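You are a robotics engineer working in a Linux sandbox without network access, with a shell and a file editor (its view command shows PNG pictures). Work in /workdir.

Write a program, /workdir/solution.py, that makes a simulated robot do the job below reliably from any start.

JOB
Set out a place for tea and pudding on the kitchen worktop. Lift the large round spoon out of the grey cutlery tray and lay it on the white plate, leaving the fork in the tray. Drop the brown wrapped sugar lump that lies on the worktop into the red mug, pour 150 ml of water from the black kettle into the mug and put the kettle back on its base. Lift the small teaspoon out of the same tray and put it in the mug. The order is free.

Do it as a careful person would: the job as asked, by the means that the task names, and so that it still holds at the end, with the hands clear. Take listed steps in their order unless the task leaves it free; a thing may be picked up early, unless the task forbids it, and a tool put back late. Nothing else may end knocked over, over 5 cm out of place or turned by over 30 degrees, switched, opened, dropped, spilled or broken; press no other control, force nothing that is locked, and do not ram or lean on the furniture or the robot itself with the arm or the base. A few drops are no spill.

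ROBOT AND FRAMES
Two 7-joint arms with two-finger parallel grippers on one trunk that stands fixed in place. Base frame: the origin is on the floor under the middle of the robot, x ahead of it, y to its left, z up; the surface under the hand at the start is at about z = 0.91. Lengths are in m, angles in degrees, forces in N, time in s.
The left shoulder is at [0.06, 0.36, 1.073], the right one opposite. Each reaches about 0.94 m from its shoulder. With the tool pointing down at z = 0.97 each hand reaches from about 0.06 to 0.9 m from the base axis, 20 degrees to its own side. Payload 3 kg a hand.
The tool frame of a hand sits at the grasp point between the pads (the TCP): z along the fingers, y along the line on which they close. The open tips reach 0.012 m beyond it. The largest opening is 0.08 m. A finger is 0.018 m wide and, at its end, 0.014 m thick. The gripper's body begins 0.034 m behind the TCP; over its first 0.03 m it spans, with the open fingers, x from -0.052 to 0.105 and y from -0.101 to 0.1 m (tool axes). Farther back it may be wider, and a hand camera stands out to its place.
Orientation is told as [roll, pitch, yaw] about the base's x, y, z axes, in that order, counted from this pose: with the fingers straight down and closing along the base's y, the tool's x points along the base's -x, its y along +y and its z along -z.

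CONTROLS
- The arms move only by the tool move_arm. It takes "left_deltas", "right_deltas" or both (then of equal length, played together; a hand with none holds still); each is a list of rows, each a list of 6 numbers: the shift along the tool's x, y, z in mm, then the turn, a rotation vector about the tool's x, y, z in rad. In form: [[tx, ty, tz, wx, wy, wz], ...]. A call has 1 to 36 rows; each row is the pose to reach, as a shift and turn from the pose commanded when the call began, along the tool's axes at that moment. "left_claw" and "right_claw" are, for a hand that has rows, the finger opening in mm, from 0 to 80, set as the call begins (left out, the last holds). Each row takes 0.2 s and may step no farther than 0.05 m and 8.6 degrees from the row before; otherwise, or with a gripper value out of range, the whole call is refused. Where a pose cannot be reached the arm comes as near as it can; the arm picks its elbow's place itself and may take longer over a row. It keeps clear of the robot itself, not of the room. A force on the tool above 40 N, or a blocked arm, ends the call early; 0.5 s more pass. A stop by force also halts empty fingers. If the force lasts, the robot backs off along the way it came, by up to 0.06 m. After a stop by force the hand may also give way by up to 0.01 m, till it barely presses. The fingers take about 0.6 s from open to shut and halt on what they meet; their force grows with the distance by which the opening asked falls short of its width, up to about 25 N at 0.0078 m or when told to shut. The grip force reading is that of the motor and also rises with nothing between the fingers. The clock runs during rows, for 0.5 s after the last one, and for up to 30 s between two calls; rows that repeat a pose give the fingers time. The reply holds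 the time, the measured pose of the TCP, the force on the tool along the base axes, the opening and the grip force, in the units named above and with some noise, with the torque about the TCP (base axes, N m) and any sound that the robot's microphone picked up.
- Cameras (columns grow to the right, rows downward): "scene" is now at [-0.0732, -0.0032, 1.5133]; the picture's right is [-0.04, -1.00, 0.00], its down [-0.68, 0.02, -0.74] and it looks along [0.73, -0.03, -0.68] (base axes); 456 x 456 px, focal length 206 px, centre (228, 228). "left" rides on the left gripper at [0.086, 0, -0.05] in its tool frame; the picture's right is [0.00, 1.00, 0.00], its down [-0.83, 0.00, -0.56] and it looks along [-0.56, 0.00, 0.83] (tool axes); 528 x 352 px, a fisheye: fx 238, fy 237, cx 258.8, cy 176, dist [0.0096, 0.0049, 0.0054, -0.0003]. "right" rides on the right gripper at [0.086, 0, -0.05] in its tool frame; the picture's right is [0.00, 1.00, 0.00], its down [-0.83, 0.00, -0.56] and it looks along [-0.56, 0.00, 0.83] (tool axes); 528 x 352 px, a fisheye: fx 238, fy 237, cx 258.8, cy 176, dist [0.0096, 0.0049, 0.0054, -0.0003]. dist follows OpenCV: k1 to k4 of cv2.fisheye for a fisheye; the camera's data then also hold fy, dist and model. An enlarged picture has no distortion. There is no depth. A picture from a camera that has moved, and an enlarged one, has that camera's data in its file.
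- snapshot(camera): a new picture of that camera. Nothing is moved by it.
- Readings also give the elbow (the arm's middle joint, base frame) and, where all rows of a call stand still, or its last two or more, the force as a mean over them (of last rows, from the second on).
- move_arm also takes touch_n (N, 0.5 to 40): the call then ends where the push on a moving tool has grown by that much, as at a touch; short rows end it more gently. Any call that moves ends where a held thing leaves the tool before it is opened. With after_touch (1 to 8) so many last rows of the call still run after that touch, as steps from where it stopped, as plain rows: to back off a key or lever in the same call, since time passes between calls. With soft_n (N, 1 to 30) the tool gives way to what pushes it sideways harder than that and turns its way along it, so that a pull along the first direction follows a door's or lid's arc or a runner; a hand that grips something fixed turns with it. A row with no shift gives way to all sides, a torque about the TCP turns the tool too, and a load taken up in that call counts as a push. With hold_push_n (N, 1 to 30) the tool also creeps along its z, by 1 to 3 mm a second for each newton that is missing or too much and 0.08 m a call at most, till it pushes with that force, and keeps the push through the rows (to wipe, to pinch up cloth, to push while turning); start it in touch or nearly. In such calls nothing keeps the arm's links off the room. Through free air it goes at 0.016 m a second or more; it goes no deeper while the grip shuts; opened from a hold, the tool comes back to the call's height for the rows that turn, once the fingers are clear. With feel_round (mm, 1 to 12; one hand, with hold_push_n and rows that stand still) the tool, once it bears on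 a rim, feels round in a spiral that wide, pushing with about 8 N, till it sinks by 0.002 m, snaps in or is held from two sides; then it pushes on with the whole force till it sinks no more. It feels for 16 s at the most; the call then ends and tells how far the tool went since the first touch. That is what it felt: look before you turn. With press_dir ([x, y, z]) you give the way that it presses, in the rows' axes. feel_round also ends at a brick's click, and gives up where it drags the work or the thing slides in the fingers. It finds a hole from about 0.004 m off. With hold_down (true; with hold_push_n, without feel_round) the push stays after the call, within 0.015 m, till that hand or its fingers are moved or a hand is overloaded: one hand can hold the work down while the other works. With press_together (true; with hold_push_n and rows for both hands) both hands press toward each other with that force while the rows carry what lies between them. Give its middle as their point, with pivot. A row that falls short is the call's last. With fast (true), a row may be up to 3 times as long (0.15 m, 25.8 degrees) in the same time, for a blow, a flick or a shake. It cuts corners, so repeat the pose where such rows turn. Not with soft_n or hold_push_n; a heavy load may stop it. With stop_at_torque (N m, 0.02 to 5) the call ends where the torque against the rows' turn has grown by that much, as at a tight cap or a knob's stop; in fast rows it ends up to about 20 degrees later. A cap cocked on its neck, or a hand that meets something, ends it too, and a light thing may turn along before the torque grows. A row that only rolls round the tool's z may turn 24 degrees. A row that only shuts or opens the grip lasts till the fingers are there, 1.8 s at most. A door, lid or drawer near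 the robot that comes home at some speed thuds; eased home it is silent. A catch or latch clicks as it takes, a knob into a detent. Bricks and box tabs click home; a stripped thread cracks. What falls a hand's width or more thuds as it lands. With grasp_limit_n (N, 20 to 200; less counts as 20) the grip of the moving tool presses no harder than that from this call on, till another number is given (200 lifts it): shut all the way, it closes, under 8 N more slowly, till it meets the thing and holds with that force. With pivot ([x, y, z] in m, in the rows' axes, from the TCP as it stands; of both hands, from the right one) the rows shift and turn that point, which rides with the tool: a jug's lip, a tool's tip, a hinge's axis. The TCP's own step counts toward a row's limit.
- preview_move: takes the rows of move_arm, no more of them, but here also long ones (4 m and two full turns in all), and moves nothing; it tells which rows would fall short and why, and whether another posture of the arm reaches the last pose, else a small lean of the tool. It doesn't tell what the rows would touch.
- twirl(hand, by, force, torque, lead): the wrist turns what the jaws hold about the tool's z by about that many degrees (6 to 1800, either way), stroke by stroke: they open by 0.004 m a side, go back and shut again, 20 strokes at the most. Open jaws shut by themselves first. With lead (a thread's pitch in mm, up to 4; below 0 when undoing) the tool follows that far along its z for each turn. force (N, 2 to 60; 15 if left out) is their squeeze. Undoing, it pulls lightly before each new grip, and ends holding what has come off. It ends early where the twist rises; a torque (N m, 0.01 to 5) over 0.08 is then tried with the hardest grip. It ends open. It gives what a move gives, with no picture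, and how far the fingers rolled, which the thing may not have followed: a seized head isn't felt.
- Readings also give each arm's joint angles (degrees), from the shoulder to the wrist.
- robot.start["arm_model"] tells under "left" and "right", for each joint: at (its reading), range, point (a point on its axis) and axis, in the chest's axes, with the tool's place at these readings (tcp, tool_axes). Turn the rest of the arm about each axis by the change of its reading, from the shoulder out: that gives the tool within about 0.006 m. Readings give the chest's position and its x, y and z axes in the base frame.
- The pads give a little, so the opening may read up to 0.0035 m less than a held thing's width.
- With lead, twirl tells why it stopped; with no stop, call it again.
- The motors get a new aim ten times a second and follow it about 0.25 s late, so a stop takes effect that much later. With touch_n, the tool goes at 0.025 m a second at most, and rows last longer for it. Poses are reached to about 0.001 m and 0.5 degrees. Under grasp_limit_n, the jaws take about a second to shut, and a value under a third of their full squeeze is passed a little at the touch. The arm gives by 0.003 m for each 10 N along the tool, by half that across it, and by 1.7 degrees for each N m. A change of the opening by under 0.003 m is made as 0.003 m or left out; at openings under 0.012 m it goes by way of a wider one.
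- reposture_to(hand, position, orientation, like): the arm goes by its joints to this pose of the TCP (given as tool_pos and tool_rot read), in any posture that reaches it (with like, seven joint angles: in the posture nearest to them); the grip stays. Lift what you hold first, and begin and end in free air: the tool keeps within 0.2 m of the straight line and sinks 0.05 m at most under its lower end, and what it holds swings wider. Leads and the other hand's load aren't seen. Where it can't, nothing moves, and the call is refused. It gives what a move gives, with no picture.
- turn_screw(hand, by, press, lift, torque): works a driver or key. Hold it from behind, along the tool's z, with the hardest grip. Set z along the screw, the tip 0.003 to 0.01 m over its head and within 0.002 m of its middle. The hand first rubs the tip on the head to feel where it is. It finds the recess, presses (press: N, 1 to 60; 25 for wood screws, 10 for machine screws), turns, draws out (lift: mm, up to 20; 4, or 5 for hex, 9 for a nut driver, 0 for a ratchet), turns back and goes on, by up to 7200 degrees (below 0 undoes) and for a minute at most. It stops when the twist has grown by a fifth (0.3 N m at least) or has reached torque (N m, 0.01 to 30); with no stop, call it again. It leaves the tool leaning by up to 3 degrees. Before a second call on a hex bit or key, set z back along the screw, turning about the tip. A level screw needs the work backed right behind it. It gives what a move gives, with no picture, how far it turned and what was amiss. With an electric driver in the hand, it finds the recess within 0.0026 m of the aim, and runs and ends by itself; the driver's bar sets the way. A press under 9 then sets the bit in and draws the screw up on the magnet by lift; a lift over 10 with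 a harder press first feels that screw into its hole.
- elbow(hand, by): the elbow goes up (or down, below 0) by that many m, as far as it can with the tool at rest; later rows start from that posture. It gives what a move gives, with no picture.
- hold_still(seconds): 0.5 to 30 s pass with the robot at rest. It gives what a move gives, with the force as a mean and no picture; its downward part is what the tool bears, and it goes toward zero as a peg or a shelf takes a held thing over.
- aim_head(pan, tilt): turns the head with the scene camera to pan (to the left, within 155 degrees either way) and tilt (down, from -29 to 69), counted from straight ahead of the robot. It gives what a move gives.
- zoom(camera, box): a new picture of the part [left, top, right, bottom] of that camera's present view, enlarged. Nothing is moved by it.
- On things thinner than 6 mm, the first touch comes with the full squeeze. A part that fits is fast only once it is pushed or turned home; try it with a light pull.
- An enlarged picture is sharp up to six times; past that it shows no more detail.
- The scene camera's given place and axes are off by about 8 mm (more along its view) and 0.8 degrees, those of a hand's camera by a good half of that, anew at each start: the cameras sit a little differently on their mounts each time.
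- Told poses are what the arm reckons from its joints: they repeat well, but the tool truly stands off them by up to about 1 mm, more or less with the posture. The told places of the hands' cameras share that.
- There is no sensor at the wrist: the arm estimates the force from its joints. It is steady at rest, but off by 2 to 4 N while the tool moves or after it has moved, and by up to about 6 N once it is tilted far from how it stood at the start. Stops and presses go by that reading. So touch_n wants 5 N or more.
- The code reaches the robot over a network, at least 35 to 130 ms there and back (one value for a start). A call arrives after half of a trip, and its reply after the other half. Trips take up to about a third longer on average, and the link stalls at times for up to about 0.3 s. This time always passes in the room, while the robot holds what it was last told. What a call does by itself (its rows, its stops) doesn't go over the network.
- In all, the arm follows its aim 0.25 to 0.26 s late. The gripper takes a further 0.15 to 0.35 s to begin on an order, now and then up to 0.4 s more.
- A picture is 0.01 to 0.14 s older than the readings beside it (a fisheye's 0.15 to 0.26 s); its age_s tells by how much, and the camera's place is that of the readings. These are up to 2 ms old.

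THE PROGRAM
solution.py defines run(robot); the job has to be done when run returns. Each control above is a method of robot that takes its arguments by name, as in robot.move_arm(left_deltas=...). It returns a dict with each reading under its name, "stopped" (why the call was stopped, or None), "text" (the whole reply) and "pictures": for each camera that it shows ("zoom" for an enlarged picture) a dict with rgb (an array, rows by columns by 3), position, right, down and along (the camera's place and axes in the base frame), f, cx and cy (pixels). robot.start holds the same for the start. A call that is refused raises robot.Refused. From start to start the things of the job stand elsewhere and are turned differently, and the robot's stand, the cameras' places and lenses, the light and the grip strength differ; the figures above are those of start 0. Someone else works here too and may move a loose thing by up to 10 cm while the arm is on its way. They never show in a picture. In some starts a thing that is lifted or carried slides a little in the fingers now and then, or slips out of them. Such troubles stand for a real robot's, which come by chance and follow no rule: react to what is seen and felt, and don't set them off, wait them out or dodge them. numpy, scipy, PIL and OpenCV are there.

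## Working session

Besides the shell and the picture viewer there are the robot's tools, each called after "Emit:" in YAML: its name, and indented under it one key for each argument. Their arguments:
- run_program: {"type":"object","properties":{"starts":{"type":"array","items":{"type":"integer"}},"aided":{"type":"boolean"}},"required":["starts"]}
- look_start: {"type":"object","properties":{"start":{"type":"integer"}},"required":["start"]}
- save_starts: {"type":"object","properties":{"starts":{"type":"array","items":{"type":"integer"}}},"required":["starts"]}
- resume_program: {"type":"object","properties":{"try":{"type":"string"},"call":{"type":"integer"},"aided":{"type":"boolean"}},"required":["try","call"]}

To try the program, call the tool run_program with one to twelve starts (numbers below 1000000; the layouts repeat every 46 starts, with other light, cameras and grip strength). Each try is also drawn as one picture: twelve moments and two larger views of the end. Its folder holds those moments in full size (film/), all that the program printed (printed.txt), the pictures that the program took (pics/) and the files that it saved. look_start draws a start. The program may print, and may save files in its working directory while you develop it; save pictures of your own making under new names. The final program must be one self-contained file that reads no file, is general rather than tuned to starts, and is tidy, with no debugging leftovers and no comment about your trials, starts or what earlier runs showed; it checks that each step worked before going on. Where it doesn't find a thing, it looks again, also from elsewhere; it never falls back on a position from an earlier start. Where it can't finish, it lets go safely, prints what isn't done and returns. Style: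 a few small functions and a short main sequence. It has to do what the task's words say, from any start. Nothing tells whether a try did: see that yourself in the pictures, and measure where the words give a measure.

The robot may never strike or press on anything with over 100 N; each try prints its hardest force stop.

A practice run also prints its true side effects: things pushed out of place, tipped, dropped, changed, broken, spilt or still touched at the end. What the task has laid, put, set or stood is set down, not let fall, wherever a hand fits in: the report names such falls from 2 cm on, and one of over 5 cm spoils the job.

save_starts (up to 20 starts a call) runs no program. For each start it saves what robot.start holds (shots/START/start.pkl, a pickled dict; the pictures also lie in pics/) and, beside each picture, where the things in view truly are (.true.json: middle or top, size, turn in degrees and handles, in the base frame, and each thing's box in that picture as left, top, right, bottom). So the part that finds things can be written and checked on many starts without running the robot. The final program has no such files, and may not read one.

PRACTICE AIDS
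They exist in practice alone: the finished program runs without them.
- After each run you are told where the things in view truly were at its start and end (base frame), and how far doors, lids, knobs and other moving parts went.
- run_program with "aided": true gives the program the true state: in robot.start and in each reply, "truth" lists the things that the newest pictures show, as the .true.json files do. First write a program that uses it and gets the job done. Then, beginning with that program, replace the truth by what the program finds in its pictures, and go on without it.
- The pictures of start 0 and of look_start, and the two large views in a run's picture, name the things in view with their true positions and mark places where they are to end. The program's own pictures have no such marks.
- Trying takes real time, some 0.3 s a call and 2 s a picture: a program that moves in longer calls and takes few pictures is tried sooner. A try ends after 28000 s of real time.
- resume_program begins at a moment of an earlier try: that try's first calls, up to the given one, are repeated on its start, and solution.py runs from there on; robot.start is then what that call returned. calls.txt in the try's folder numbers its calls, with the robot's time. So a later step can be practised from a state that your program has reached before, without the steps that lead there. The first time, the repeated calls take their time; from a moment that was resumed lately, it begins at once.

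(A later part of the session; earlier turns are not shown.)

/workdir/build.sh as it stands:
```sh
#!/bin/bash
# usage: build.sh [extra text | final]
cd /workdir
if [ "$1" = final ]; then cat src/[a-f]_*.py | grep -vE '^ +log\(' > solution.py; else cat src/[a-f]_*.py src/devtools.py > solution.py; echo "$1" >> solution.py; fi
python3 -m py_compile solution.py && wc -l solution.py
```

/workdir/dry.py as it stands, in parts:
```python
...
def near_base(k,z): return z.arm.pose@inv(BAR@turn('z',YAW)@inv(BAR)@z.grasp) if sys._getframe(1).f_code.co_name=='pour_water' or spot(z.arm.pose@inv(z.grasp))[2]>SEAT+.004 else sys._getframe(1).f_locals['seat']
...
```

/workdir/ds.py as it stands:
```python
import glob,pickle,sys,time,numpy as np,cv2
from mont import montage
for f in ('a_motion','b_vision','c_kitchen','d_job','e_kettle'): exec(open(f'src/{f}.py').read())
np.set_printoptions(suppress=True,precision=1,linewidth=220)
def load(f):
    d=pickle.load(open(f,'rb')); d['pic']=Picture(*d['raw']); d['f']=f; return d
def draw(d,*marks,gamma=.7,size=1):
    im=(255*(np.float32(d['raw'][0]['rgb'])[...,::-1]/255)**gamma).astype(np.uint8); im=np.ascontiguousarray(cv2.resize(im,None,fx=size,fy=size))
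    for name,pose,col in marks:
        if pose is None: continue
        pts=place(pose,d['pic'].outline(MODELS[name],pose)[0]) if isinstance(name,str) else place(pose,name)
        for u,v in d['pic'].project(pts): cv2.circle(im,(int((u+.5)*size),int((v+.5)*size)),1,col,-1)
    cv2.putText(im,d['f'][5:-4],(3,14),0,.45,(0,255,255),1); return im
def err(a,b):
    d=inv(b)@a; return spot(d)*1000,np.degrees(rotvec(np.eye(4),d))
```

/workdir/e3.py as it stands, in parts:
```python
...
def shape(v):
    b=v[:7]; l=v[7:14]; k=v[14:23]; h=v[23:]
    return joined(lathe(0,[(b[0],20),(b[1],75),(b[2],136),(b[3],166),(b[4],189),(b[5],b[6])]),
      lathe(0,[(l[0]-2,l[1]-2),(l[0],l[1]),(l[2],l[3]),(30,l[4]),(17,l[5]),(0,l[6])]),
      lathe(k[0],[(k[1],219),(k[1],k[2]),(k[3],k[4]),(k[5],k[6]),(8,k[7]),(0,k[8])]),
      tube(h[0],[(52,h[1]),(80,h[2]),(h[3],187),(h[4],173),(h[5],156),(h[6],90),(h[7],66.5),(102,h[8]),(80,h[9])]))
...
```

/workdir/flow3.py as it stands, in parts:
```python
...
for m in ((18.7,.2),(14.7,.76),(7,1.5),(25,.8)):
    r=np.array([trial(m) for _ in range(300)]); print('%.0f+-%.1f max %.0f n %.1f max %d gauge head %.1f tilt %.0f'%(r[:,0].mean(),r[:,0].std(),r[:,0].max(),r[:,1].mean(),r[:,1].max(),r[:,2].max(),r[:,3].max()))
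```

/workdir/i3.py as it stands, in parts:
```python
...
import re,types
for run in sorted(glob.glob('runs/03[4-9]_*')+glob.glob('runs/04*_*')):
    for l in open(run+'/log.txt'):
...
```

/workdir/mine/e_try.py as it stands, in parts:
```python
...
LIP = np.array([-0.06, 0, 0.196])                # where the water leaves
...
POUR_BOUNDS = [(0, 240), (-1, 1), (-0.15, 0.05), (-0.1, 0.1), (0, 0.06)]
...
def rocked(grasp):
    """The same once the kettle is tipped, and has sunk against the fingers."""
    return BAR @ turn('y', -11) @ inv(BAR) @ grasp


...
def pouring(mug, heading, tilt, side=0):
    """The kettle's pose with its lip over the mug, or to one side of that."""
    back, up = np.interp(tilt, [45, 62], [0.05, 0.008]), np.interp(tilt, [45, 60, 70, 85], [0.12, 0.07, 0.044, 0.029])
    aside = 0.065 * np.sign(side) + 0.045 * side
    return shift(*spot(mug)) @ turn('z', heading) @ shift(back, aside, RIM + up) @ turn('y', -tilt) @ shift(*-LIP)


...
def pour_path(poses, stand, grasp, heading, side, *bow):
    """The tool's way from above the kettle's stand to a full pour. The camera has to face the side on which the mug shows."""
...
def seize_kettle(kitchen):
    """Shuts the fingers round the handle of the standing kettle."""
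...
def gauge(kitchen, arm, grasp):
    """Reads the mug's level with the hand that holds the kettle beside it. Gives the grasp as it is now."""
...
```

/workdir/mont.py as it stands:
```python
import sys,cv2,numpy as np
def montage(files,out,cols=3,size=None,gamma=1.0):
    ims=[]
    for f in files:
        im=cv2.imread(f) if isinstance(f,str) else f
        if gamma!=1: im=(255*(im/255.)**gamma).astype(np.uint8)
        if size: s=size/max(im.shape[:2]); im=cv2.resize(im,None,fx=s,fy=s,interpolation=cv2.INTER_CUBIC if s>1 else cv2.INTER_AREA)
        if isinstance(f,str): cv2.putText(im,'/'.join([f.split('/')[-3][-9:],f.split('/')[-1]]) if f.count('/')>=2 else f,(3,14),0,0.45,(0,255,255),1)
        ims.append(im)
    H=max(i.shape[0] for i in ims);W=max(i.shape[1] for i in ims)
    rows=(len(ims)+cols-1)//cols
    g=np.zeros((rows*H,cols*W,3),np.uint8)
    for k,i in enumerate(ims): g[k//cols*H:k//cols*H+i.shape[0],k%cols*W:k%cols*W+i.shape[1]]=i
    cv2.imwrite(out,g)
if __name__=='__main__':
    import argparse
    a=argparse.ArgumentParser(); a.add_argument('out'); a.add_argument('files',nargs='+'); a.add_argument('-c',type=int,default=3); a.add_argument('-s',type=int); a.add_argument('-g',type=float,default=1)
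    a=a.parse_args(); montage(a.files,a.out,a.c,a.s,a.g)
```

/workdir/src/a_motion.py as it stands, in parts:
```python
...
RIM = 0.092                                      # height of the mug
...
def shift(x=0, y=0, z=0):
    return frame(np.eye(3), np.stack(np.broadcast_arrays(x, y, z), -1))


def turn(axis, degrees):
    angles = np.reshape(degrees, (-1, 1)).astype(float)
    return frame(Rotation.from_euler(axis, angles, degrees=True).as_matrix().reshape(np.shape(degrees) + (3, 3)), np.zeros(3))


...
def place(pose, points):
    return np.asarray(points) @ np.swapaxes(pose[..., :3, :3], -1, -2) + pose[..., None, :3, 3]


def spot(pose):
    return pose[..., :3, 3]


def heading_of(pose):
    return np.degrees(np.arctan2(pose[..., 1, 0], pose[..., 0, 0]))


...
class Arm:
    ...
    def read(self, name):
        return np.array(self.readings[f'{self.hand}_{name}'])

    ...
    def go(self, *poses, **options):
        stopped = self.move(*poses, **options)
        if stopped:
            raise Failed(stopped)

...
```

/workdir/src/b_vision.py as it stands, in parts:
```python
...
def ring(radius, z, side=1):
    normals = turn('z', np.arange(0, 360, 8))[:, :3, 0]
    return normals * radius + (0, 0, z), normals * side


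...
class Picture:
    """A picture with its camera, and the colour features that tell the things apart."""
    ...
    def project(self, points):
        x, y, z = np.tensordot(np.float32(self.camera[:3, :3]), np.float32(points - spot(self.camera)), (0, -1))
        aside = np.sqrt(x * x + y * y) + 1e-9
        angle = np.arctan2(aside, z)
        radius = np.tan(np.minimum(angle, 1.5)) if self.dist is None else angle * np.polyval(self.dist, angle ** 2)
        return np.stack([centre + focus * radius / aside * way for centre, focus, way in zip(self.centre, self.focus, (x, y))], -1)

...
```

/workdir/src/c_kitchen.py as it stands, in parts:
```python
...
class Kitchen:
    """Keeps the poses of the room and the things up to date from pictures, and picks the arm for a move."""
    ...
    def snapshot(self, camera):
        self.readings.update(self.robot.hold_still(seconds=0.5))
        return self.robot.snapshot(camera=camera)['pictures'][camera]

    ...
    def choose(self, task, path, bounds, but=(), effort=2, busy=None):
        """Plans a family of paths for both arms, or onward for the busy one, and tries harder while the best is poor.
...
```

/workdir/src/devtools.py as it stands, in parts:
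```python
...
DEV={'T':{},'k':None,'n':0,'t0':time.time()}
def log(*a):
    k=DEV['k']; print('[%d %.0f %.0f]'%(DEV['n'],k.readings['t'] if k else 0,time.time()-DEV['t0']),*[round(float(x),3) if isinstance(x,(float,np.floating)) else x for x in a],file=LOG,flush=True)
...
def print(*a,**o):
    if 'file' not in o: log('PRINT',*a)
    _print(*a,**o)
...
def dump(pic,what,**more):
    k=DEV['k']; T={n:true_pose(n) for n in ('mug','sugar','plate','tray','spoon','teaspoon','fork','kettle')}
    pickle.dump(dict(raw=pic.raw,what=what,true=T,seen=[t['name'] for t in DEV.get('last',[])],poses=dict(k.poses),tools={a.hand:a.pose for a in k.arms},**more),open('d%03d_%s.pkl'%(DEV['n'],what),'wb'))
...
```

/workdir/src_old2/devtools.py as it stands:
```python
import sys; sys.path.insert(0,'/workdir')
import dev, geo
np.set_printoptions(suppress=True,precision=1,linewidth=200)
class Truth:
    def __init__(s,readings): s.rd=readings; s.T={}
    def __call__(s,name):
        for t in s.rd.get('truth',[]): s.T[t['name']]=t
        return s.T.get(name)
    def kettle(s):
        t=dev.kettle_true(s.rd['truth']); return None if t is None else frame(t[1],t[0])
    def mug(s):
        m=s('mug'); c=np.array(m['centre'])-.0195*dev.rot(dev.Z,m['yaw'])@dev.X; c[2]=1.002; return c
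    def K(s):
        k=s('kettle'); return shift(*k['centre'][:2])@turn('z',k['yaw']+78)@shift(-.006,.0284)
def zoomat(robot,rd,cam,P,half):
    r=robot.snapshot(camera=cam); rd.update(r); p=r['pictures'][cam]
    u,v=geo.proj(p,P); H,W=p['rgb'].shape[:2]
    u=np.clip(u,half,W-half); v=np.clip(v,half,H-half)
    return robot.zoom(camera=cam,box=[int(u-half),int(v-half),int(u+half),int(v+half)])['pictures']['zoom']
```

```bash
cd /workdir; cat > i4.py <<'EOF'
from ds import *
for run in sorted(glob.glob('runs/0[2-9]*_*')):
    try: L=open(run+'/log.txt').read().split('\n')
    except Exception: continue
    for i,l in enumerate(L):
        if 'STOP' in l and 'left the tool' in l or 'slipped' in l:
            n=int(l[1:].split()[0]); what=[x for x in L[:i] if 'choose' in x][-1].split('] ',1)[1][:75]
            fs=sorted(glob.glob(run+'/d*.pkl')); num=lambda f:int(f.split('/d')[-1][:3])
            if not fs: print(run,l[:90],what); continue
            a=[f for f in fs if num(f)<=n][-1]; name=next((x for x in ('teaspoon','spoon','mug','sugar','kettle') if x in what),None)
            out=''
            A=pickle.load(open(a,'rb'))['true']
            for f in [f for f in fs if num(f)>n]:
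                d=pickle.load(open(f,'rb'))
                if name and any(name in s for s in d['seen'] if s!='spoon tray') and d['what']!='bring': 
                    t=d['true']['tray']; out='from %s to %s yaw %.0f'%(spot(inv(t)@A[name])*1000,spot(inv(t)@d['true'][name])*1000,heading_of(inv(t)@d['true'][name])); break
            print(run[5:],l.split('] ')[1][14:42],what,out)
EOF
python3 i4.py; ls -d runs/03[4-9]* runs/04[0-3]* | wc -l
```

```text
027_start3 stopped in row 11 (left hand choose take left 1.379 [0.81, -0.36, -18.37, 0.0, 0.03, 0.04] 4s 
029_start3 stopped in row 5 (right hand choose carry the mug on right [1.58] [126.88] 1s 
043_start11 stopped in row 4 (left hand) choose carry the teaspoon on left [1.56] [68.87, 74.31, 0.01, -0.04, 0.02]  from [-1. 35.  4.] to [ 0. 35.  4.] yaw 0
043_start14 stopped in row 6 (right hand choose carry the teaspoon on right [1.52] [33.88, 70.0, -0.02, -0.07, 0.06] from [ 0. 35.  4.] to [-2. 25.  4.] yaw 0
043_start8 stopped in row 4 (right hand choose carry the teaspoon on right [1.54] [27.26, 71.18, -0.0, 0.02, 0.01]  from [ 0. 35.  4.] to [-3. 35.  4.] yaw 0
34
```

```bash
cd /workdir; awk '/weight/{f=1} f' runs/043_start11/log.txt | grep -E "in hand|volume|water|near base" | cut -c1-210 | head -40; awk '/DONE drop_sugar/{f=1} f' runs/043_start11/log.txt | grep -v -E "stays|survey" | cut -c1-170 | head -40
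```

```text
[141 258 281] water 15.0 0.004 [18 19 21]
[141 258 281] in hand 0.43 tcp [ 91.2  -2.3 161.2] dir [ -2.  -11.   -0.5] err [ 1.7  1.4 -2.2] rot [0.3 0.4 0.5] true tilt [65.7  1.1] lip [-87.5 -75.  159.7]
[141 258 281] tilt 75.5 dip 3.5 volume 0
[149 270 312] water 7.5 0.004 [19 20 22]
[149 270 312] in hand 0.44 tcp [ 91.1  -1.8 160.3] dir [ -2.6 -11.7   0.3] err [ 2.5 -0.  -1.9] rot [-0.4  0.1 -0. ] true tilt [68.   0.4] lip [-96.7 -50.9 135.1]
[149 270 312] tilt 79.0 dip 3.5 volume 0
[157 283 347] water 16.0 0.003 [19 21 21]
[157 283 347] in hand 0.43 tcp [ 95.   -2.3 159.6] dir [ -2.8 -10.   -0.5] err [ 3.9  3.2 -4.3] rot [ 0.5 -1.8 -0.2] true tilt [71.4  0.4] lip [-96.2 -48.5 129.8]
[157 283 347] tilt 82.5 dip 3.5 volume 0
[165 295 434] water 28.5 0.003 [19 21 21]
[165 295 435] in hand 0.43 tcp [ 94.7  -1.8 161.4] dir [ -3.6 -10.9  -0.4] err [ 2.5  3.9 -5.2] rot [ 0.5 -1.2 -1.1] true tilt [74.6  0.5] lip [-94.8 -50.4 133.3]
[165 295 435] tilt 86.0 dip 3.5 volume 0
[173 308 541] water 9.0 0.06 [19 20 22]
[173 308 541] in hand 0.44 tcp [ 96.6  -1.6 157.1] dir [-3.3 -9.1 -0.5] err [ 6.4  3.6 -4. ] rot [ 0.6 -3.3 -0.7] true tilt [77.5  0.8] lip [-93.7 -51.3 128.5]
[173 308 541] tilt 89.5 dip 3.5 volume 7.52
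[181 320 660] water 18.5 0.067 [19 20 22]
[181 320 660] in hand 0.43 tcp [ 96.8  -1.6 157.6] dir [-3.5 -8.7 -0.5] err [ 7.3  3.6 -5.4] rot [ 0.6 -3.7 -0.5] true tilt [78.   1.1] lip [-94.7 -52.7 131.6]
[181 320 660] tilt 92.196 dip 5.998 volume 43.24
[189 333 782] water 28.5 0.059 [19 21 21]
[189 333 782] in hand 0.45 tcp [ 96.9  -1.6 157.2] dir [-3.6 -8.9 -0.5] err [ 7.5  4.  -5.1] rot [ 0.7 -3.7 -1. ] true tilt [79.   0.3] lip [-93.4 -51.7 130. ]
[189 333 782] tilt 93.071 dip 5.933 volume 80.84
[197 346 887] water 37.0 0.063 [19 20 21]
[197 346 888] in hand 0.45 tcp [ 96.9  -1.5 156.5] dir [-3.4 -9.3 -0.6] err [ 6.4  3.9 -3.9] rot [ 0.8 -3.4 -0.5] true tilt [79.8  0.6] lip [-93.4 -52.  128.8]
[197 346 888] tilt 93.824 dip 5.696 volume 112.8
[205 359 979] water 42.0 0.066 [19 20 22]
[205 359 980] in hand 0.45 tcp [ 97.4  -1.7 156.6] dir [-3.6 -9.2 -1. ] err [ 5.6  5.3 -4. ] rot [ 1.1 -3.3 -0.6] true tilt [80.6  0.9] lip [-94.6 -51.9 127.5]
[205 359 980] tilt 93.958 dip 4.989 volume 131.6
[213 371 1054] water 45.5 0.065 [18 20 22]
[213 371 1055] in hand 0.45 tcp [ 97.1  -1.5 157.9] dir [-3.6 -9.4 -0.8] err [ 6.2  4.8 -5.3] rot [ 0.9 -3.4 -0.8] true tilt [81.1  0.7] lip [-94.9 -52.1 127.7]
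[213 371 1055] tilt 93.83 dip 4.367 volume 144.76
[221 384 1111] water 47.0 0.065 [18 20 22]
[221 384 1112] in hand 0.44 tcp [ 97.4  -1.9 155.9] dir [-3.6 -8.7 -0.5] err [ 8.7  3.9 -4.7] rot [ 0.7 -4.4 -0.5] true tilt [80.9  1. ] lip [-93.1 -52.9 127.6]
[221 384 1112] tilt 93.29 dip 3.481 volume 150.4
[227 398 1134] near base err [-1.2  0.3 -1.4] rot [-0.3 -0.  -1.2] true tilt [-2.5  0.9] on base [-0.9 -8.9 57.9] force [ 3.  -1.3 -5.3]
[230 402 1141] near base err [-0.2  1.4 -1. ] rot [-0.1 -0.4 -1.6] true tilt [-0.   0.2] on base [-4.4  0.9 20. ] force [ 3.3 -1.  -6.1]
[234 408 1151] near base err [-2.6  1.1  1.5] rot [-0.   1.  -1.2] true tilt [-1.2  0.2] on base [-2.4 -0.5  6.4] force [ 1.8 -1.7  0.8]
[245 424 1176] === DONE pour_water real 1157s
[280 486 1244] === DONE drop_sugar real 68s
[292 505 1266] sees teaspoon True [0.86, 0.8, 0.74, 0.7] err [-3.3  0.2 -0.8] rot [0.  0.  0.4]
[292 505 1266] sees tray True [0.66] err [-2.5 -0.9  0. ] rot [0.  0.  0.1]
[292 505 1270] choose handle the teaspoon left [1.34, 1.26] [-0.04, 0.0, 14.7, 75.95, 74.46, -0.01, -0.06, 0.03] 4s
[303 529 1296] touch True short by [-1.6  0.1  7.8] z 0.928
[304 530 1298] grip left 0.009
[304 530 1299] choose carry the teaspoon on left [1.56] [68.87, 74.31, 0.01, -0.04, 0.02] 1s
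[305 530 1301] STOP move_arm stopped in row 4 (left hand): the held thing left the tool; the commanded pose is now the measured one
[305 530 1301] DEVIATES move_arm left from [  15.2    0.3  -10.1  147.7   -3.3   17.5 -171.4] want [ 41.9  31.8  11.3  70.4  -5.9  77.9 -58.4] got [  15.2   -6.2   -8.9  
[305 532 1301] PRINT stopped in row 4 (left hand): the held thing left the tool; the commanded pose is now the measured one
[310 540 1309] sees mug True [0.73] err [2.3 1.3 0. ] rot [ 0.   0.  -0.9]
[310 540 1309] rim 0.802 1.973 298
[321 557 1327] sees teaspoon True [0.88, 0.8, 0.75, 0.67] err [-2.3 -0.8 -0.5] rot [0.  0.  0.6]
[321 557 1327] sees tray True [0.62] err [-1.9 -0.9  0. ] rot [  0.    0.  179.8]
[321 557 1330] choose handle the teaspoon left [1.33, 1.15] [-0.04, -0.0, 15.16, 67.55, 77.68, -0.01, 0.01, 0.04] 3s
[333 581 1357] touch True short by [-1.8 -0.4  7.6] z 0.928
[334 583 1359] grip left 0.009
[334 583 1359] choose carry the teaspoon on left [1.56] [71.32, 74.45, 0.0, -0.09, 0.02] 0s
[339 600 1384] touch False short by [ 1.  -0.2  0.6] z 1.031
[340 600 1387] MOVED teaspoon [0.536, -0.164, 0.982] [0.534, -0.172, 0.971] 72.0 77.0 tool at 0.061
[345 608 1395] sees mug True [0.7] err [2.8 1.6 0. ] rot [ 0.   0.  -0.8]
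[345 608 1395] rim 0.0 1.972 230
[345 608 1395] === DONE stand_teaspoon real 151s
[355 624 1413] sees mug True [0.69] err [0.8 2.3 0. ] rot [ 0.   0.  -1.2]
[355 624 1413] rim 0.0 1.978 230
[355 624 1415] choose handle the mug right [1.48, 1.55] [123.41, -6.71, -0.57, -0.0, 0.0, -0.0, 0.01] 2s
[364 641 1431] touch False short by [ 0.5  0.5 -0.2] z 0.994
[365 643 1434] grip right 0.0054
[365 643 1434] choose carry the mug on right [1.58] [-0.0, 0.0, 0.0, -0.02] 0s
[370 650 1450] touch True short by [-0.4 -0.   4.2] z 0.996
[375 657 1459] sees mug True [0.68] err [0.6 2.4 0. ] rot [0.  0.  0.1]
[375 657 1459] rim 0.0 1.568 224
[375 657 1459] === DONE return_mug real 64s
[386 675 1476] sees spoon True [0.93, 0.89, 0.81, 0.71, 0.65] err [-1.  -0.4  1.7] rot [ 0.   0.  -0.1]
[386 675 1477] sees tray True [0.64] err [ 0.1 -1.7  0. ] rot [  0.    0.  179.3]
[386 675 1480] choose handle the spoon left [1.37, 1.27] [0.01, -0.0, 1.23, -0.33, -92.45, -0.02, -0.01] 3s
[396 697 1499] touch True short by [-0.   0.1  6.3] z 0.928
[397 699 1500] grip left 0.009
[397 699 1501] choose carry the spoon on left [1.56] [-106.42, 0.01, 0.05] 1s
[404 713 1516] touch True short by [ 1.1  0.5 12.5] z 0.946
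```

```bash
cd /workdir; ls runs/043_start11/*.pkl | sed 's/.*\///' | tr '\n' ' '; ls runs/043_start11/ runs/043_start11/film | grep -v pkl | tr '\n' ' '; cat > i5.py <<'EOF'
from ds import *
run=sys.argv[1]; ims=[]
for n in sys.argv[2].split(','):
    d=load(glob.glob(f'runs/{run}/d{int(n):03d}_*.pkl')[0]); im=draw(d,gamma=float(sys.argv[3]) if len(sys.argv)>3 else .6); s=min(528/im.shape[1],352/im.shape[0]); im=cv2.resize(im,None,fx=s,fy=s,interpolation=cv2.INTER_AREA)
    ims.append(np.pad(im,((0,352-im.shape[0]),(0,528-im.shape[1]),(0,0))))
c=3
while len(ims)%c: ims.append(0*ims[0])
cv2.imwrite('mine/i1.png',np.vstack([np.hstack(ims[i:i+c]) for i in range(0,len(ims),c)]))
EOF
```

```text
d002_get_ready.pkl d004_get_ready.pkl d006_get_ready.pkl d017_survey.pkl d023_view.pkl d028_take.pkl d031_take.pkl d040_survey.pkl d047_view.pkl d052_take.pkl d055_take.pkl d060_bring.pkl d067_view.pkl d071_view.pkl d075_view.pkl d103_view.pkl d112_view.pkl d120_survey.pkl d131_seize_kettle.pkl d134_near_base.pkl d138_gauge.pkl d141_gauge.pkl d146_gauge.pkl d149_gauge.pkl d154_gauge.pkl d157_gauge.pkl d162_gauge.pkl d165_gauge.pkl d170_gauge.pkl d173_gauge.pkl d178_gauge.pkl d181_gauge.pkl d186_gauge.pkl d189_gauge.pkl d194_gauge.pkl d197_gauge.pkl d202_gauge.pkl d205_gauge.pkl d210_gauge.pkl d213_gauge.pkl d218_gauge.pkl d221_gauge.pkl d227_near_base.pkl d230_near_base.pkl d234_near_base.pkl d240_view.pkl d245_view.pkl d254_survey.pkl d260_view.pkl d266_take.pkl d269_take.pkl d274_bring.pkl d280_view.pkl d288_survey.pkl d292_view.pkl d298_take.pkl d301_take.pkl d310_view.pkl d316_survey.pkl d321_view.pkl d328_take.pkl d331_take.pkl d337_bring.pkl d345_view.pkl d350_survey.pkl d355_view.pkl d360_take.pkl d363_take.pkl d368_bring.pkl d375_view.pkl d382_survey.pkl d386_view.pkl d391_take.pkl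 d394_take.pkl d401_bring.pkl d409_view.pkl runs/043_start11/: calls.txt film film.png log.txt pics printed.txt solution.py  runs/043_start11/film: 00_0s.png 01_25s.png 02_60s.png 03_96s.png 04_145s.png 05_205s.png 06_283s.png 07_389s.png 08_498s.png 09_580s.png 10_648s.png 11_725s.png 
```

```bash
cd /workdir; python3 i5.py 043_start11 162,170,178,186,194,202,210,218,260,274,280,409
```

```text
(no output)
```

View /workdir/mine/i1.png

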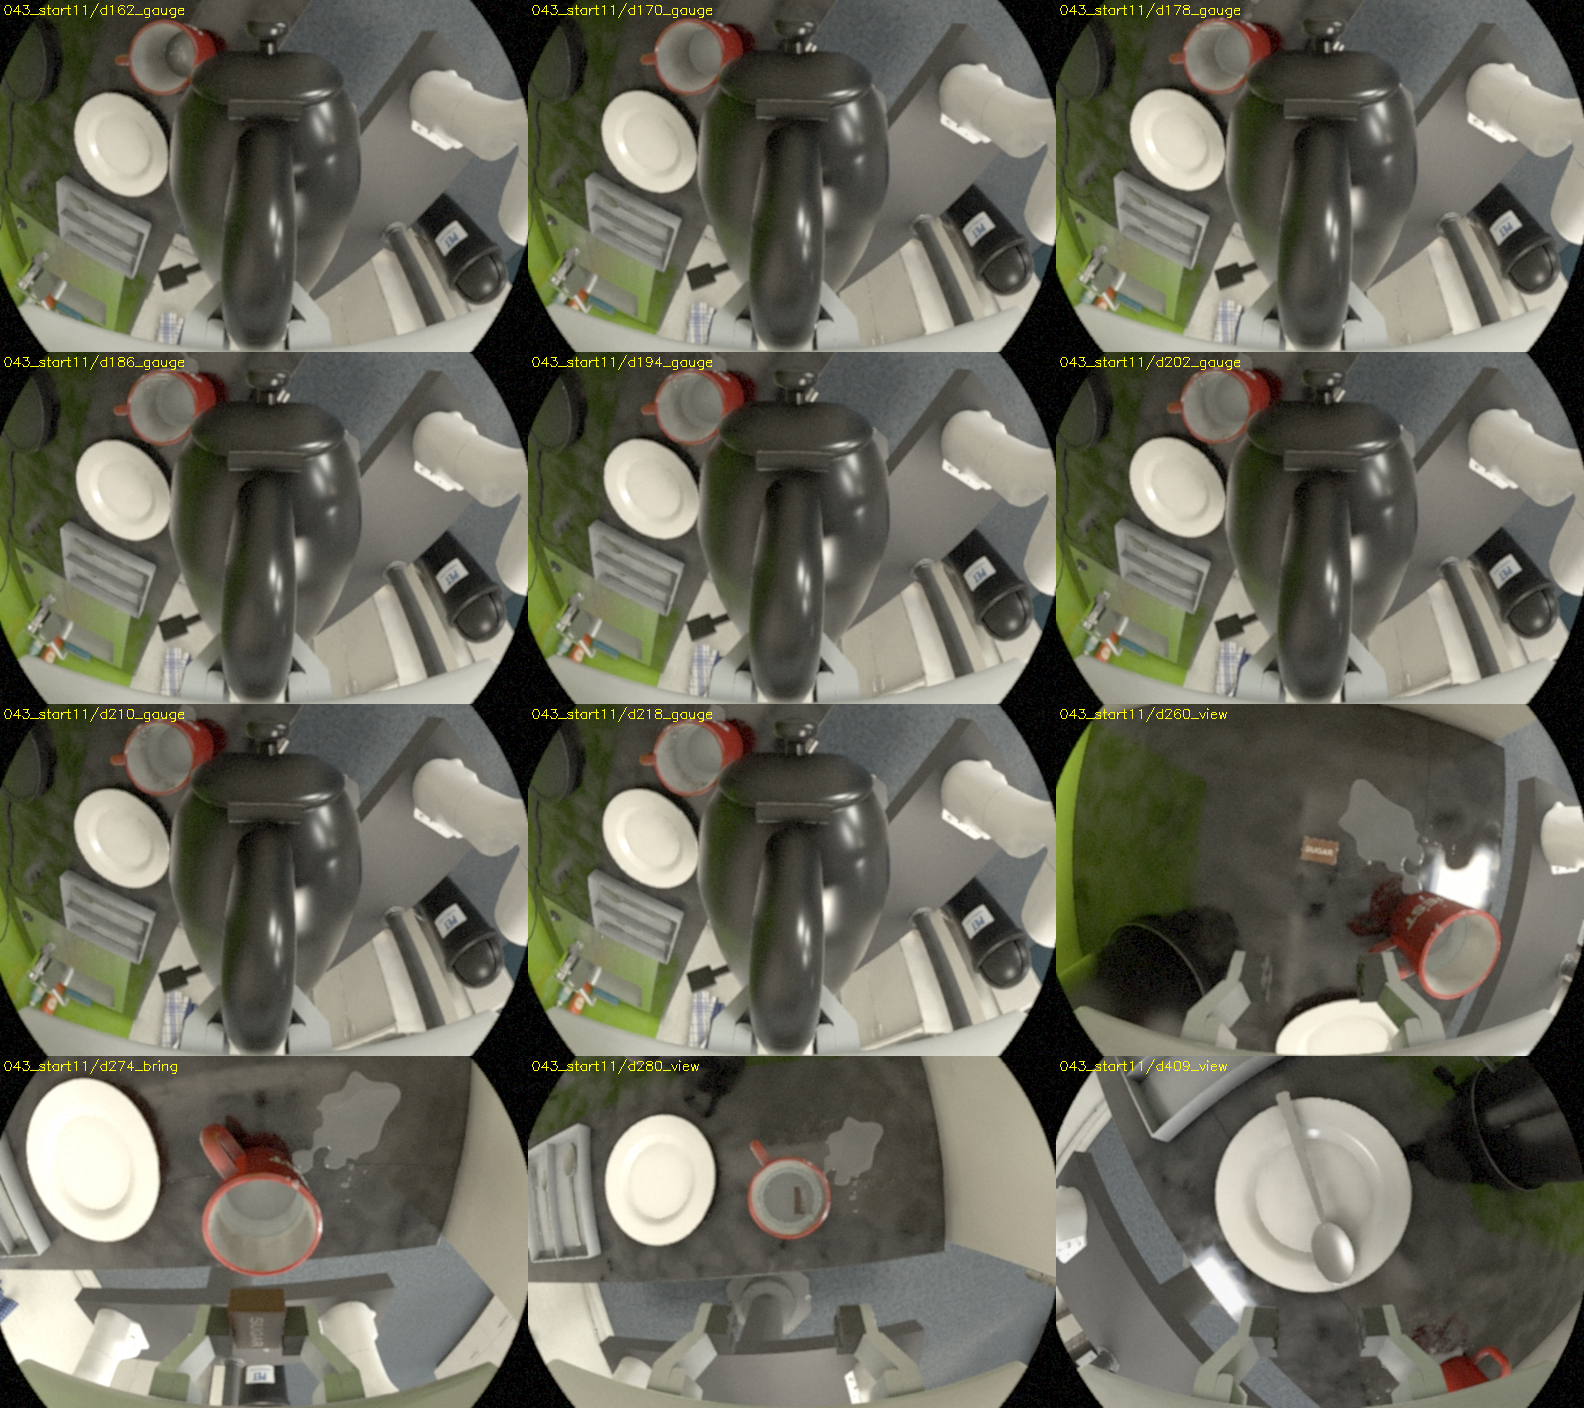

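```bash
cd /workdir; cat > i6.py <<'EOF'
from ds import *
import re
for run in sorted(glob.glob('runs/03[6-9]_*')+glob.glob('runs/04*_*')):
    fs=sorted(glob.glob(run+'/d*_gauge.pkl'))[1::2]
    if len(fs)<6: continue
    out=[]
    for f in fs[-6:]:
        d=pickle.load(open(f,'rb')); K,M=d['true']['kettle'],d['true']['mug']
        ahead=K[:3,2]*(1,1,0); ahead/=np.linalg.norm(ahead); lip=place(K,[LIP])[0]-spot(M)-(0,0,RIM)
        out.append((lip@ahead*1000,lip[2]*1000,np.degrees(np.arccos(K[2,2]))))
    L=open(run+'/log.txt').read(); dips=[float(x) for x in re.findall(r'dip (\S+) volume',L)]; ih=[l for l in L.split('\n') if 'in hand' in l][-1]
    print(run[5:],'ahead',np.array(out)[:,0].round().astype(int),'up',np.array(out)[:,1].round().astype(int),'tilt %.0f'%out[-1][2],'maxdip %.1f'%max(dips),ih[ih.index('in hand')+8:ih.index('true')])
EOF
python3 i6.py | cut -c1-200
```

```text
036_start4 ahead [-12 -14 -12 -12 -12 -13] up [35 27 31 29 29 29] tilt 86 maxdip 3.5 0.5 tcp [ 92.8   4.4 156. ] dir [9.8 3.4 0.5] err [ 3.9 -2.   2.9] rot [-0.4 -0.9 -0.4] 
036_start9 ahead [-10 -11 -11 -10 -11 -11] up [34 32 28 30 29 27] tilt 84 maxdip 6.1 0.54 tcp [ 93.3   6.7 156.2] dir [12.6  2.9  0.1] err [ 5.2 -1.6  0.4] rot [ 0.  -1.6 -0.4] 
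037_start13 ahead [ -8 -10 -13 -11 -13  17] up [32 31 30 30 28 71] tilt 64 maxdip 5.7 0.52 tcp [ 92.9   0.9 157.4] dir [9.4 0.1 0.1] err [ 5.5  5.5 -1.8] rot [ 0.2 -2.5 -0.3] 
037_start21 ahead [ -7  -7 -10  -8 -10  -8] up [31 30 27 30 30 30] tilt 83 maxdip 4.3 0.51 tcp [ 93.8   1.1 157.6] dir [5.5 0.4 0.9] err [ 7.8  0.8 -1.4] rot [-0.9 -3.1 -1.3] 
037_start42 ahead [-13 -13 -14 -15 -13 -14] up [31 32 29 25 28 27] tilt 84 maxdip 4.8 0.54 tcp [ 98.   -9.3 156.5] dir [-18.8   4.7  -0.7] err [0.3 0.7 0.2] rot [-0.5 -1.1  0.4] 
038_start1 ahead [-10  -8 -10  -9 -10  -9] up [29 29 27 29 29 26] tilt 84 maxdip 4.5 0.54 tcp [ 95.    1.  156.5] dir [ 5.1  0.4 -0.7] err [4.7 1.9 0.7] rot [ 0.4 -2.4 -0. ] 
038_start6 ahead [-4 -5 -4 -5 -8 -4] up [29 29 29 28 25 28] tilt 83 maxdip 4.7 0.56 tcp [ 94.2   0.4 157.3] dir [-0.3  1.2  0.1] err [4.2 1.4 2.4] rot [ 0.5 -1.7 -0.2] 
040_start12 ahead [-12 -11 -14 -14 -16 -15] up [33 30 27 27 25 28] tilt 84 maxdip 3.5 0.51 tcp [ 92.4  -4.4 155.6] dir [-15.7 -11.5  -0.6] err [ 3.8 -1.8 -0.6] rot [-0.6 -0.5 -0.3] 
040_start17 ahead [-7 -6 -4 -7 -5 -7] up [34 29 30 28 29 28] tilt 85 maxdip 3.5 0.49 tcp [ 93.    1.3 157.9] dir [ 11.8 -11.7   1.1] err [ 3.8  0.9 -1. ] rot [-0.3 -0.9  0. ] 
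040_start3 ahead [-2 -4 -6 -2 -5 -6] up [29 27 24 26 24 24] tilt 86 maxdip 3.5 0.43 tcp [ 92.5  -2.5 154.6] dir [-12.2 -14.7  -0.8] err [-6.4 -3.3  2.5] rot [-0.9  3.3 -0.3] 
040_start31 ahead [-10  -9  -9 -11 -10 -13] up [28 28 24 23 23 22] tilt 87 maxdip 3.5 0.55 tcp [ 91.7  -3.2 150.6] dir [-11.1 -11.5  -2.2] err [1.9 1.5 1. ] rot [1.  0.6 0.5] 
042_start12 ahead [ -9 -10  -9 -10 -11  -9] up [32 28 30 29 28 28] tilt 85 maxdip 3.5 0.47 tcp [ 94.    3.9 154.8] dir [  9.8 -11.6   0.3] err [ 1.4  1.6 -2.4] rot [ 0.5 -0.2 -0.9] 
042_start25 ahead [ -7  -8  -9 -10 -10 -10] up [33 35 30 28 31 27] tilt 81 maxdip 6.0 0.42 tcp [ 93.4  -1.  153.8] dir [  0.8 -11.5  -0. ] err [5.3 1.3 2.3] rot [ 0.3 -1.8  0.3] 
042_start27 ahead [ -8 -11  -9 -10 -11 -11] up [33 28 30 30 30 27] tilt 85 maxdip 5.4 0.48 tcp [ 92.3   3.2 158.8] dir [  8.8 -12.6  -0. ] err [0.3 0.1 0.1] rot [0.8 0.3 1. ] 
042_start30 ahead [-10 -10 -10  -9 -10 -11] up [33 33 30 29 29 29] tilt 82 maxdip 5.5 0.42 tcp [ 93.6  -4.  156.2] dir [ -6.1 -11.9  -0.5] err [2.5 2.8 0.2] rot [ 0.2 -0.9  0.1] 
042_start36 ahead [ -9  -9  -8 -11 -11 -12] up [33 29 29 29 29 27] tilt 87 maxdip 3.5 0.46 tcp [ 92.8  -1.5 151.5] dir [-11.  -10.9  -0.5] err [ 3.2 -2.4 -1.6] rot [-0.3 -0.4 -0.3] 
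042_start40 ahead [-9 -8 -8 -8 -9 -8] up [31 30 33 33 29 31] tilt 84 maxdip 5.4 0.46 tcp [ 95.5   2.3 159.2] dir [  5.8 -11.4   0.1] err [ 3.1  2.6 -3.4] rot [ 0.4 -1.7 -1. ] 
043_start0 ahead [-4 -9 -9 -9 -9 -8] up [32 27 27 28 28 29] tilt 85 maxdip 4.1 0.43 tcp [ 95.8  -0.5 154.4] dir [  0.8 -12.1   0.6] err [ 0.6 -2.4  2.1] rot [-0.6 -1.2  0.3] 
043_start10 ahead [-4  0 -4 -2 -3 -5] up [37 40 35 36 33 32] tilt 83 maxdip 6.4 0.45 tcp [ 94.8  -1.9 160.3] dir [ -4.8 -11.3  -2.3] err [ 0.3  5.9 -3.4] rot [ 2.  -0.4  0.4] 
043_start11 ahead [-2 -1 -1 -2 -2 -1] up [40 38 37 35 36 36] tilt 81 maxdip 6.0 0.44 tcp [ 97.4  -1.9 155.9] dir [-3.6 -8.7 -0.5] err [ 8.7  3.9 -4.7] rot [ 0.7 -4.4 -0.5] 
043_start14 ahead [-7 -8 -7 -5 -7 -7] up [35 30 30 30 28 29] tilt 85 maxdip 3.5 0.48 tcp [ 93.6  -2.9 158.7] dir [ -7.4 -12.    0.4] err [ 1.7 -1.  -1.9] rot [-0.8 -0.5 -0.4] 
043_start22 ahead [-2 -3 -3 -2 -3 -4] up [32 32 30 31 31 29] tilt 85 maxdip 5.2 0.43 tcp [ 94.5  -2.8 152.4] dir [-4.2 -9.9 -0.5] err [ 4.8  4.2 -4.3] rot [ 0.5 -1.9 -0.8] 
043_start25 ahead [-6 -7 -8 -8 -7 -6] up [35 33 31 32 30 32] tilt 82 maxdip 5.1 0.41 tcp [ 93.7  -0.7 154.6] dir [  0.4 -11.3   0.1] err [3.6 1.3 1.4] rot [ 0.1 -1.2 -0. ] 
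043_start7 ahead [-4 -6 -5 -3 -4 -4] up [33 32 29 30 30 29] tilt 83 maxdip 5.0 0.48 tcp [ 97.8  -3.4 153.4] dir [-16.9 -10.7  -1.3] err [-2.8  1.1 -2.3] rot [ 0.1 -0.2 -1.3] 
043_start8 ahead [-5 -3 -5 -3 -4 -6] up [37 36 35 37 34 30] tilt 81 maxdip 5.7 0.42 tcp [ 93.9  -0.6 159.2] dir [  6.5 -12.3   0.4] err [ 1.   3.6 -0.8] rot [ 0.2 -0.4 -0.1] 
```

```bash
cd /workdir; cat > src/x7.py <<'EOF'
RESUME=('043_start11',120)
def pour(kitchen, arm, grasp, heading, side):
    tipped = rocked(grasp); mug=kitchen.poses['mug']
    def aim(tilt, side=0):
        stray = place(tipped @ inv(grasp), [LIP])[0] - LIP
        return shift(*(turn('z',heading)[:3,0]*0.014)) @ pouring(mug, heading, tilt, side) @ shift(*-stray) @ tipped
    P=Picture(kitchen.snapshot('scene')); px=P.project(place(mug@shift(z=.1),ring(.06,0)[0])); c=px.mean(0); box=[int(v) for v in (*(c-25),*(c+25))]
    def shot(tag):
        r=kitchen.robot.zoom(camera='scene',box=box); dump(Picture(r['pictures']['zoom'],kitchen.corrections['scene']),tag,camera='scene'); log(tag,'tilt',np.degrees(np.arccos(DEV['kettle'][2,2])))
    for t in (70,78):
        arm.go(aim(t,side),step=.012,swing=2.5); grasp=gauge(kitchen,arm,grasp)
    arm.go(aim(78),step=.012,swing=2.5); shot('dry')
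    for t in (85,86.5): arm.go(aim(t),step=.012,swing=2.5); shot('slow')
    arm.go(aim(92),step=.012,swing=2.5); shot('fast')
    arm.go(aim(88),step=.012,swing=2.5); shot('less')
    arm.go(aim(82),step=.012,swing=2.5); shot('tail')
    arm.go(aim(82),step=.012,swing=2.5,rest=3); shot('tail')
    arm.go(aim(82,side),step=.012,swing=2.5); gauge(kitchen,arm,grasp); log('volume',kitchen.volume); shot('end')
    raise SystemExit
def run(robot):
    k=Kitchen(robot); z=seize_kettle(k); arm=z.arm
    arm.go(shift(z=0.055) @ arm.pose, step=0.004); hangs=near_base(k,z); seat=z.stood@turn('z',heading_of(inv(z.stood)@hangs)); grasp=inv(hangs)@arm.pose
    path=lambda *v: pour_path(k.poses,seat,grasp,*v)
    values,*_=k.choose('carry the kettle on',path,POUR_BOUNDS,['kettle'],busy=arm)
    arm.go(*path(*values).poses[:10],step=.02,swing=3)
    try: pour(k,arm,grasp,*values[:2])
    except SystemExit: pass
EOF
./build.sh "$(cat src/x7.py)"; sed -n 121,124p runs/043_start11/calls.txt; grep -n "survey" runs/043_start11/log.txt | cut -c1-30 | head -4
```

```text
1439 solution.py
121 222.1 s reposture_to
122 223.3 s reposture_to
123 225.1 s reposture_to
124 226.9 s reposture_to
2:[17 18 27] survey [0.91, 0.7
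9:[40 60 67] survey [0.91, 0.7
27:[120 215 231] survey [0.91,
84:[254 442 1193] survey [0.91
```

Emit:
resume_program:
  try: "043_start11"
  call: 118
  aided: true

```text
start 11: the program ran to its end; ended at 279 s after 50 calls; force stops 0; side effects: kettle tipped; mug was pushed out of place; kettle is still touched; picture: runs/044_start11/film.png
truly, at the start (base frame, m): spoon middle [0.6, 0.225, 0.917], turned 0.0 degrees; side plate middle [0.587, 0.025, 0.921], turned -13.0 degrees; wrapped sugar lump middle [0.659, -0.228, 0.916], turned 178.0 degrees; mug middle [0.542, -0.3, 0.956], turned 27.0 degrees; kettle middle [0.866, -0.064, 1.03], turned -78.0 degrees; teaspoon middle [0.6, 0.315, 0.917], turned 0.0 degrees; spoon tray middle [0.6, 0.28, 0.925], turned 90.0 degrees; kettle lid middle [0.861, -0.039, 1.136], turned to -0.0 degrees (shut 0.0, open 82.0); kettle switch middle [0.78, -0.107, 0.948], turned to 0.0 degrees (shut 0.0, open 14.0); fork middle [0.6, 0.365, 0.917], turned 0.0 degrees
truly, at the end (base frame, m): spoon middle [0.6, 0.225, 0.917], turned 0.0 degrees; side plate middle [0.587, 0.025, 0.921], turned -13.0 degrees; wrapped sugar lump middle [0.659, -0.228, 0.916], turned 178.0 degrees; mug middle [0.552, -0.155, 0.956], turned 26.0 degrees; kettle middle [0.377, -0.126, 1.113], turned 123.0 degrees; kettle base top [0.86, -0.035, 0.927], turned 0.0 degrees; teaspoon middle [0.6, 0.315, 0.917], turned 0.0 degrees; kettle lid middle [0.44, -0.215, 1.108], turned to -0.0 degrees (shut 0.0, open 82.0); kettle switch middle [0.403, -0.003, 1.12], turned to -0.0 degrees (shut 0.0, open 14.0)
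truly, parts that move: kettle lid turns from 0 (shut) to 82 (open) degrees: -0 at the start, -0 to -0 on the way, -0 at the end; kettle switch turns from 0 (shut) to 14 (open) degrees: 0 at the start, 0 to 0 on the way, -0 at the end; drinks cupboard door turns from 0 (shut) to 105 (open) degrees: 0 at the start, 0 to 0 on the way, 0 at the end; cutlery drawer slides from 0 (shut) to 420 (open) mm: 0 at the start, 0 to 0 on the way, 0 at the end; portion drawer slides from 0 (shut) to 420 (open) mm: 0 at the start, 0 to 0 on the way, 0 at the end; plate cupboard door turns from 0 (shut) to 95 (open) degrees: 0 at the start, 0 to 0 on the way, 0 at the end; tap lever turns from 0 (shut) to 28 (open) degrees: -0 at the start, -0 to -0 on the way, -0 at the end
```

```bash
cd /workdir; cut -c1-200 runs/044_start11/log.txt | tail -18; cat > i7.py <<'EOF'
from ds import *
ims=[]
for f in sorted(glob.glob(sys.argv[1]+'/d*.pkl')):
    d=load(f)
    if d['what'] not in ('dry','slow','fast','less','tail','end'): continue
    K,M=d['true']['kettle'],d['true']['mug']; ahead=K[:3,2]*(1,1,0); ahead/=np.linalg.norm(ahead); lip=place(K,[LIP])[0]; rel=lip-spot(M)-(0,0,RIM)
    c=lip-ahead*(rel@ahead)-(0,0,rel[2])
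    im=draw(d,(ring(.0356,RIM)[0],M,(0,255,0)),(np.array([lip]),np.eye(4),(0,255,255)),(np.array([c+ahead*t for t in np.arange(-.03,.031,.01)]),np.eye(4),(255,0,0)),gamma=.6)
    cv2.putText(im,'ahead %.0f up %.0f'%(rel@ahead*1000,rel[2]*1000),(3,30),0,.5,(0,255,255),1); ims.append(im)
while len(ims)%4: ims.append(0*ims[0])
cv2.imwrite('mine/i1.png',np.vstack([np.hstack(ims[i:i+4]) for i in range(0,len(ims),4)]))
EOF
python3 i7.py runs/044_start11
```

```text
[20 255 176] stays mug True 0.43 0.43
[23 256 179] water 27.0 0.004 [20 20 22]
[23 256 179] in hand 0.43 tcp [ 93.5  -0.8 157.2] dir [ 1.8 -9.1 -0.3] err [ 5.1  1.1 -2.6] rot [ 0.5 -1.9  0.9] true tilt [67.2  0.2] lip [-82.2 -72.3 152.9]
[26 260 191] stays mug True 0.52 0.52
[29 261 196] water 19.5 0.004 [19 20 22]
[29 261 197] in hand 0.43 tcp [ 97.4  -0.8 156.4] dir [ 0.5 -7.7 -1. ] err [ 7.1  5.1 -4.6] rot [ 1.1 -3.8 -0.4] true tilt [75.7  0.6] lip [-101.3  -48.6  131.3]
[31 265 224] dry tilt 75.671
[33 266 238] slow tilt 82.482
[35 267 247] slow tilt 83.82
[37 268 267] fast tilt 89.399
[39 270 285] less tilt 85.675
[41 271 303] tail tilt 79.551
[43 272 316] tail tilt 79.097
[46 276 356] stays mug True 0.47 0.47
[49 278 364] water 25.0 0.058 [19 21 22]
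[49 278 365] in hand 0.43 tcp [ 97.3  -0.5 156.8] dir [ 0.5 -8.3 -1.2] err [ 5.9  5.  -4.7] rot [ 1.3 -3.4 -0.1] true tilt [79.3  0.8] lip [-96.3 -50.3 132.3]
[49 278 365] volume 67.68
[50 278 367] end tilt 79.275
```

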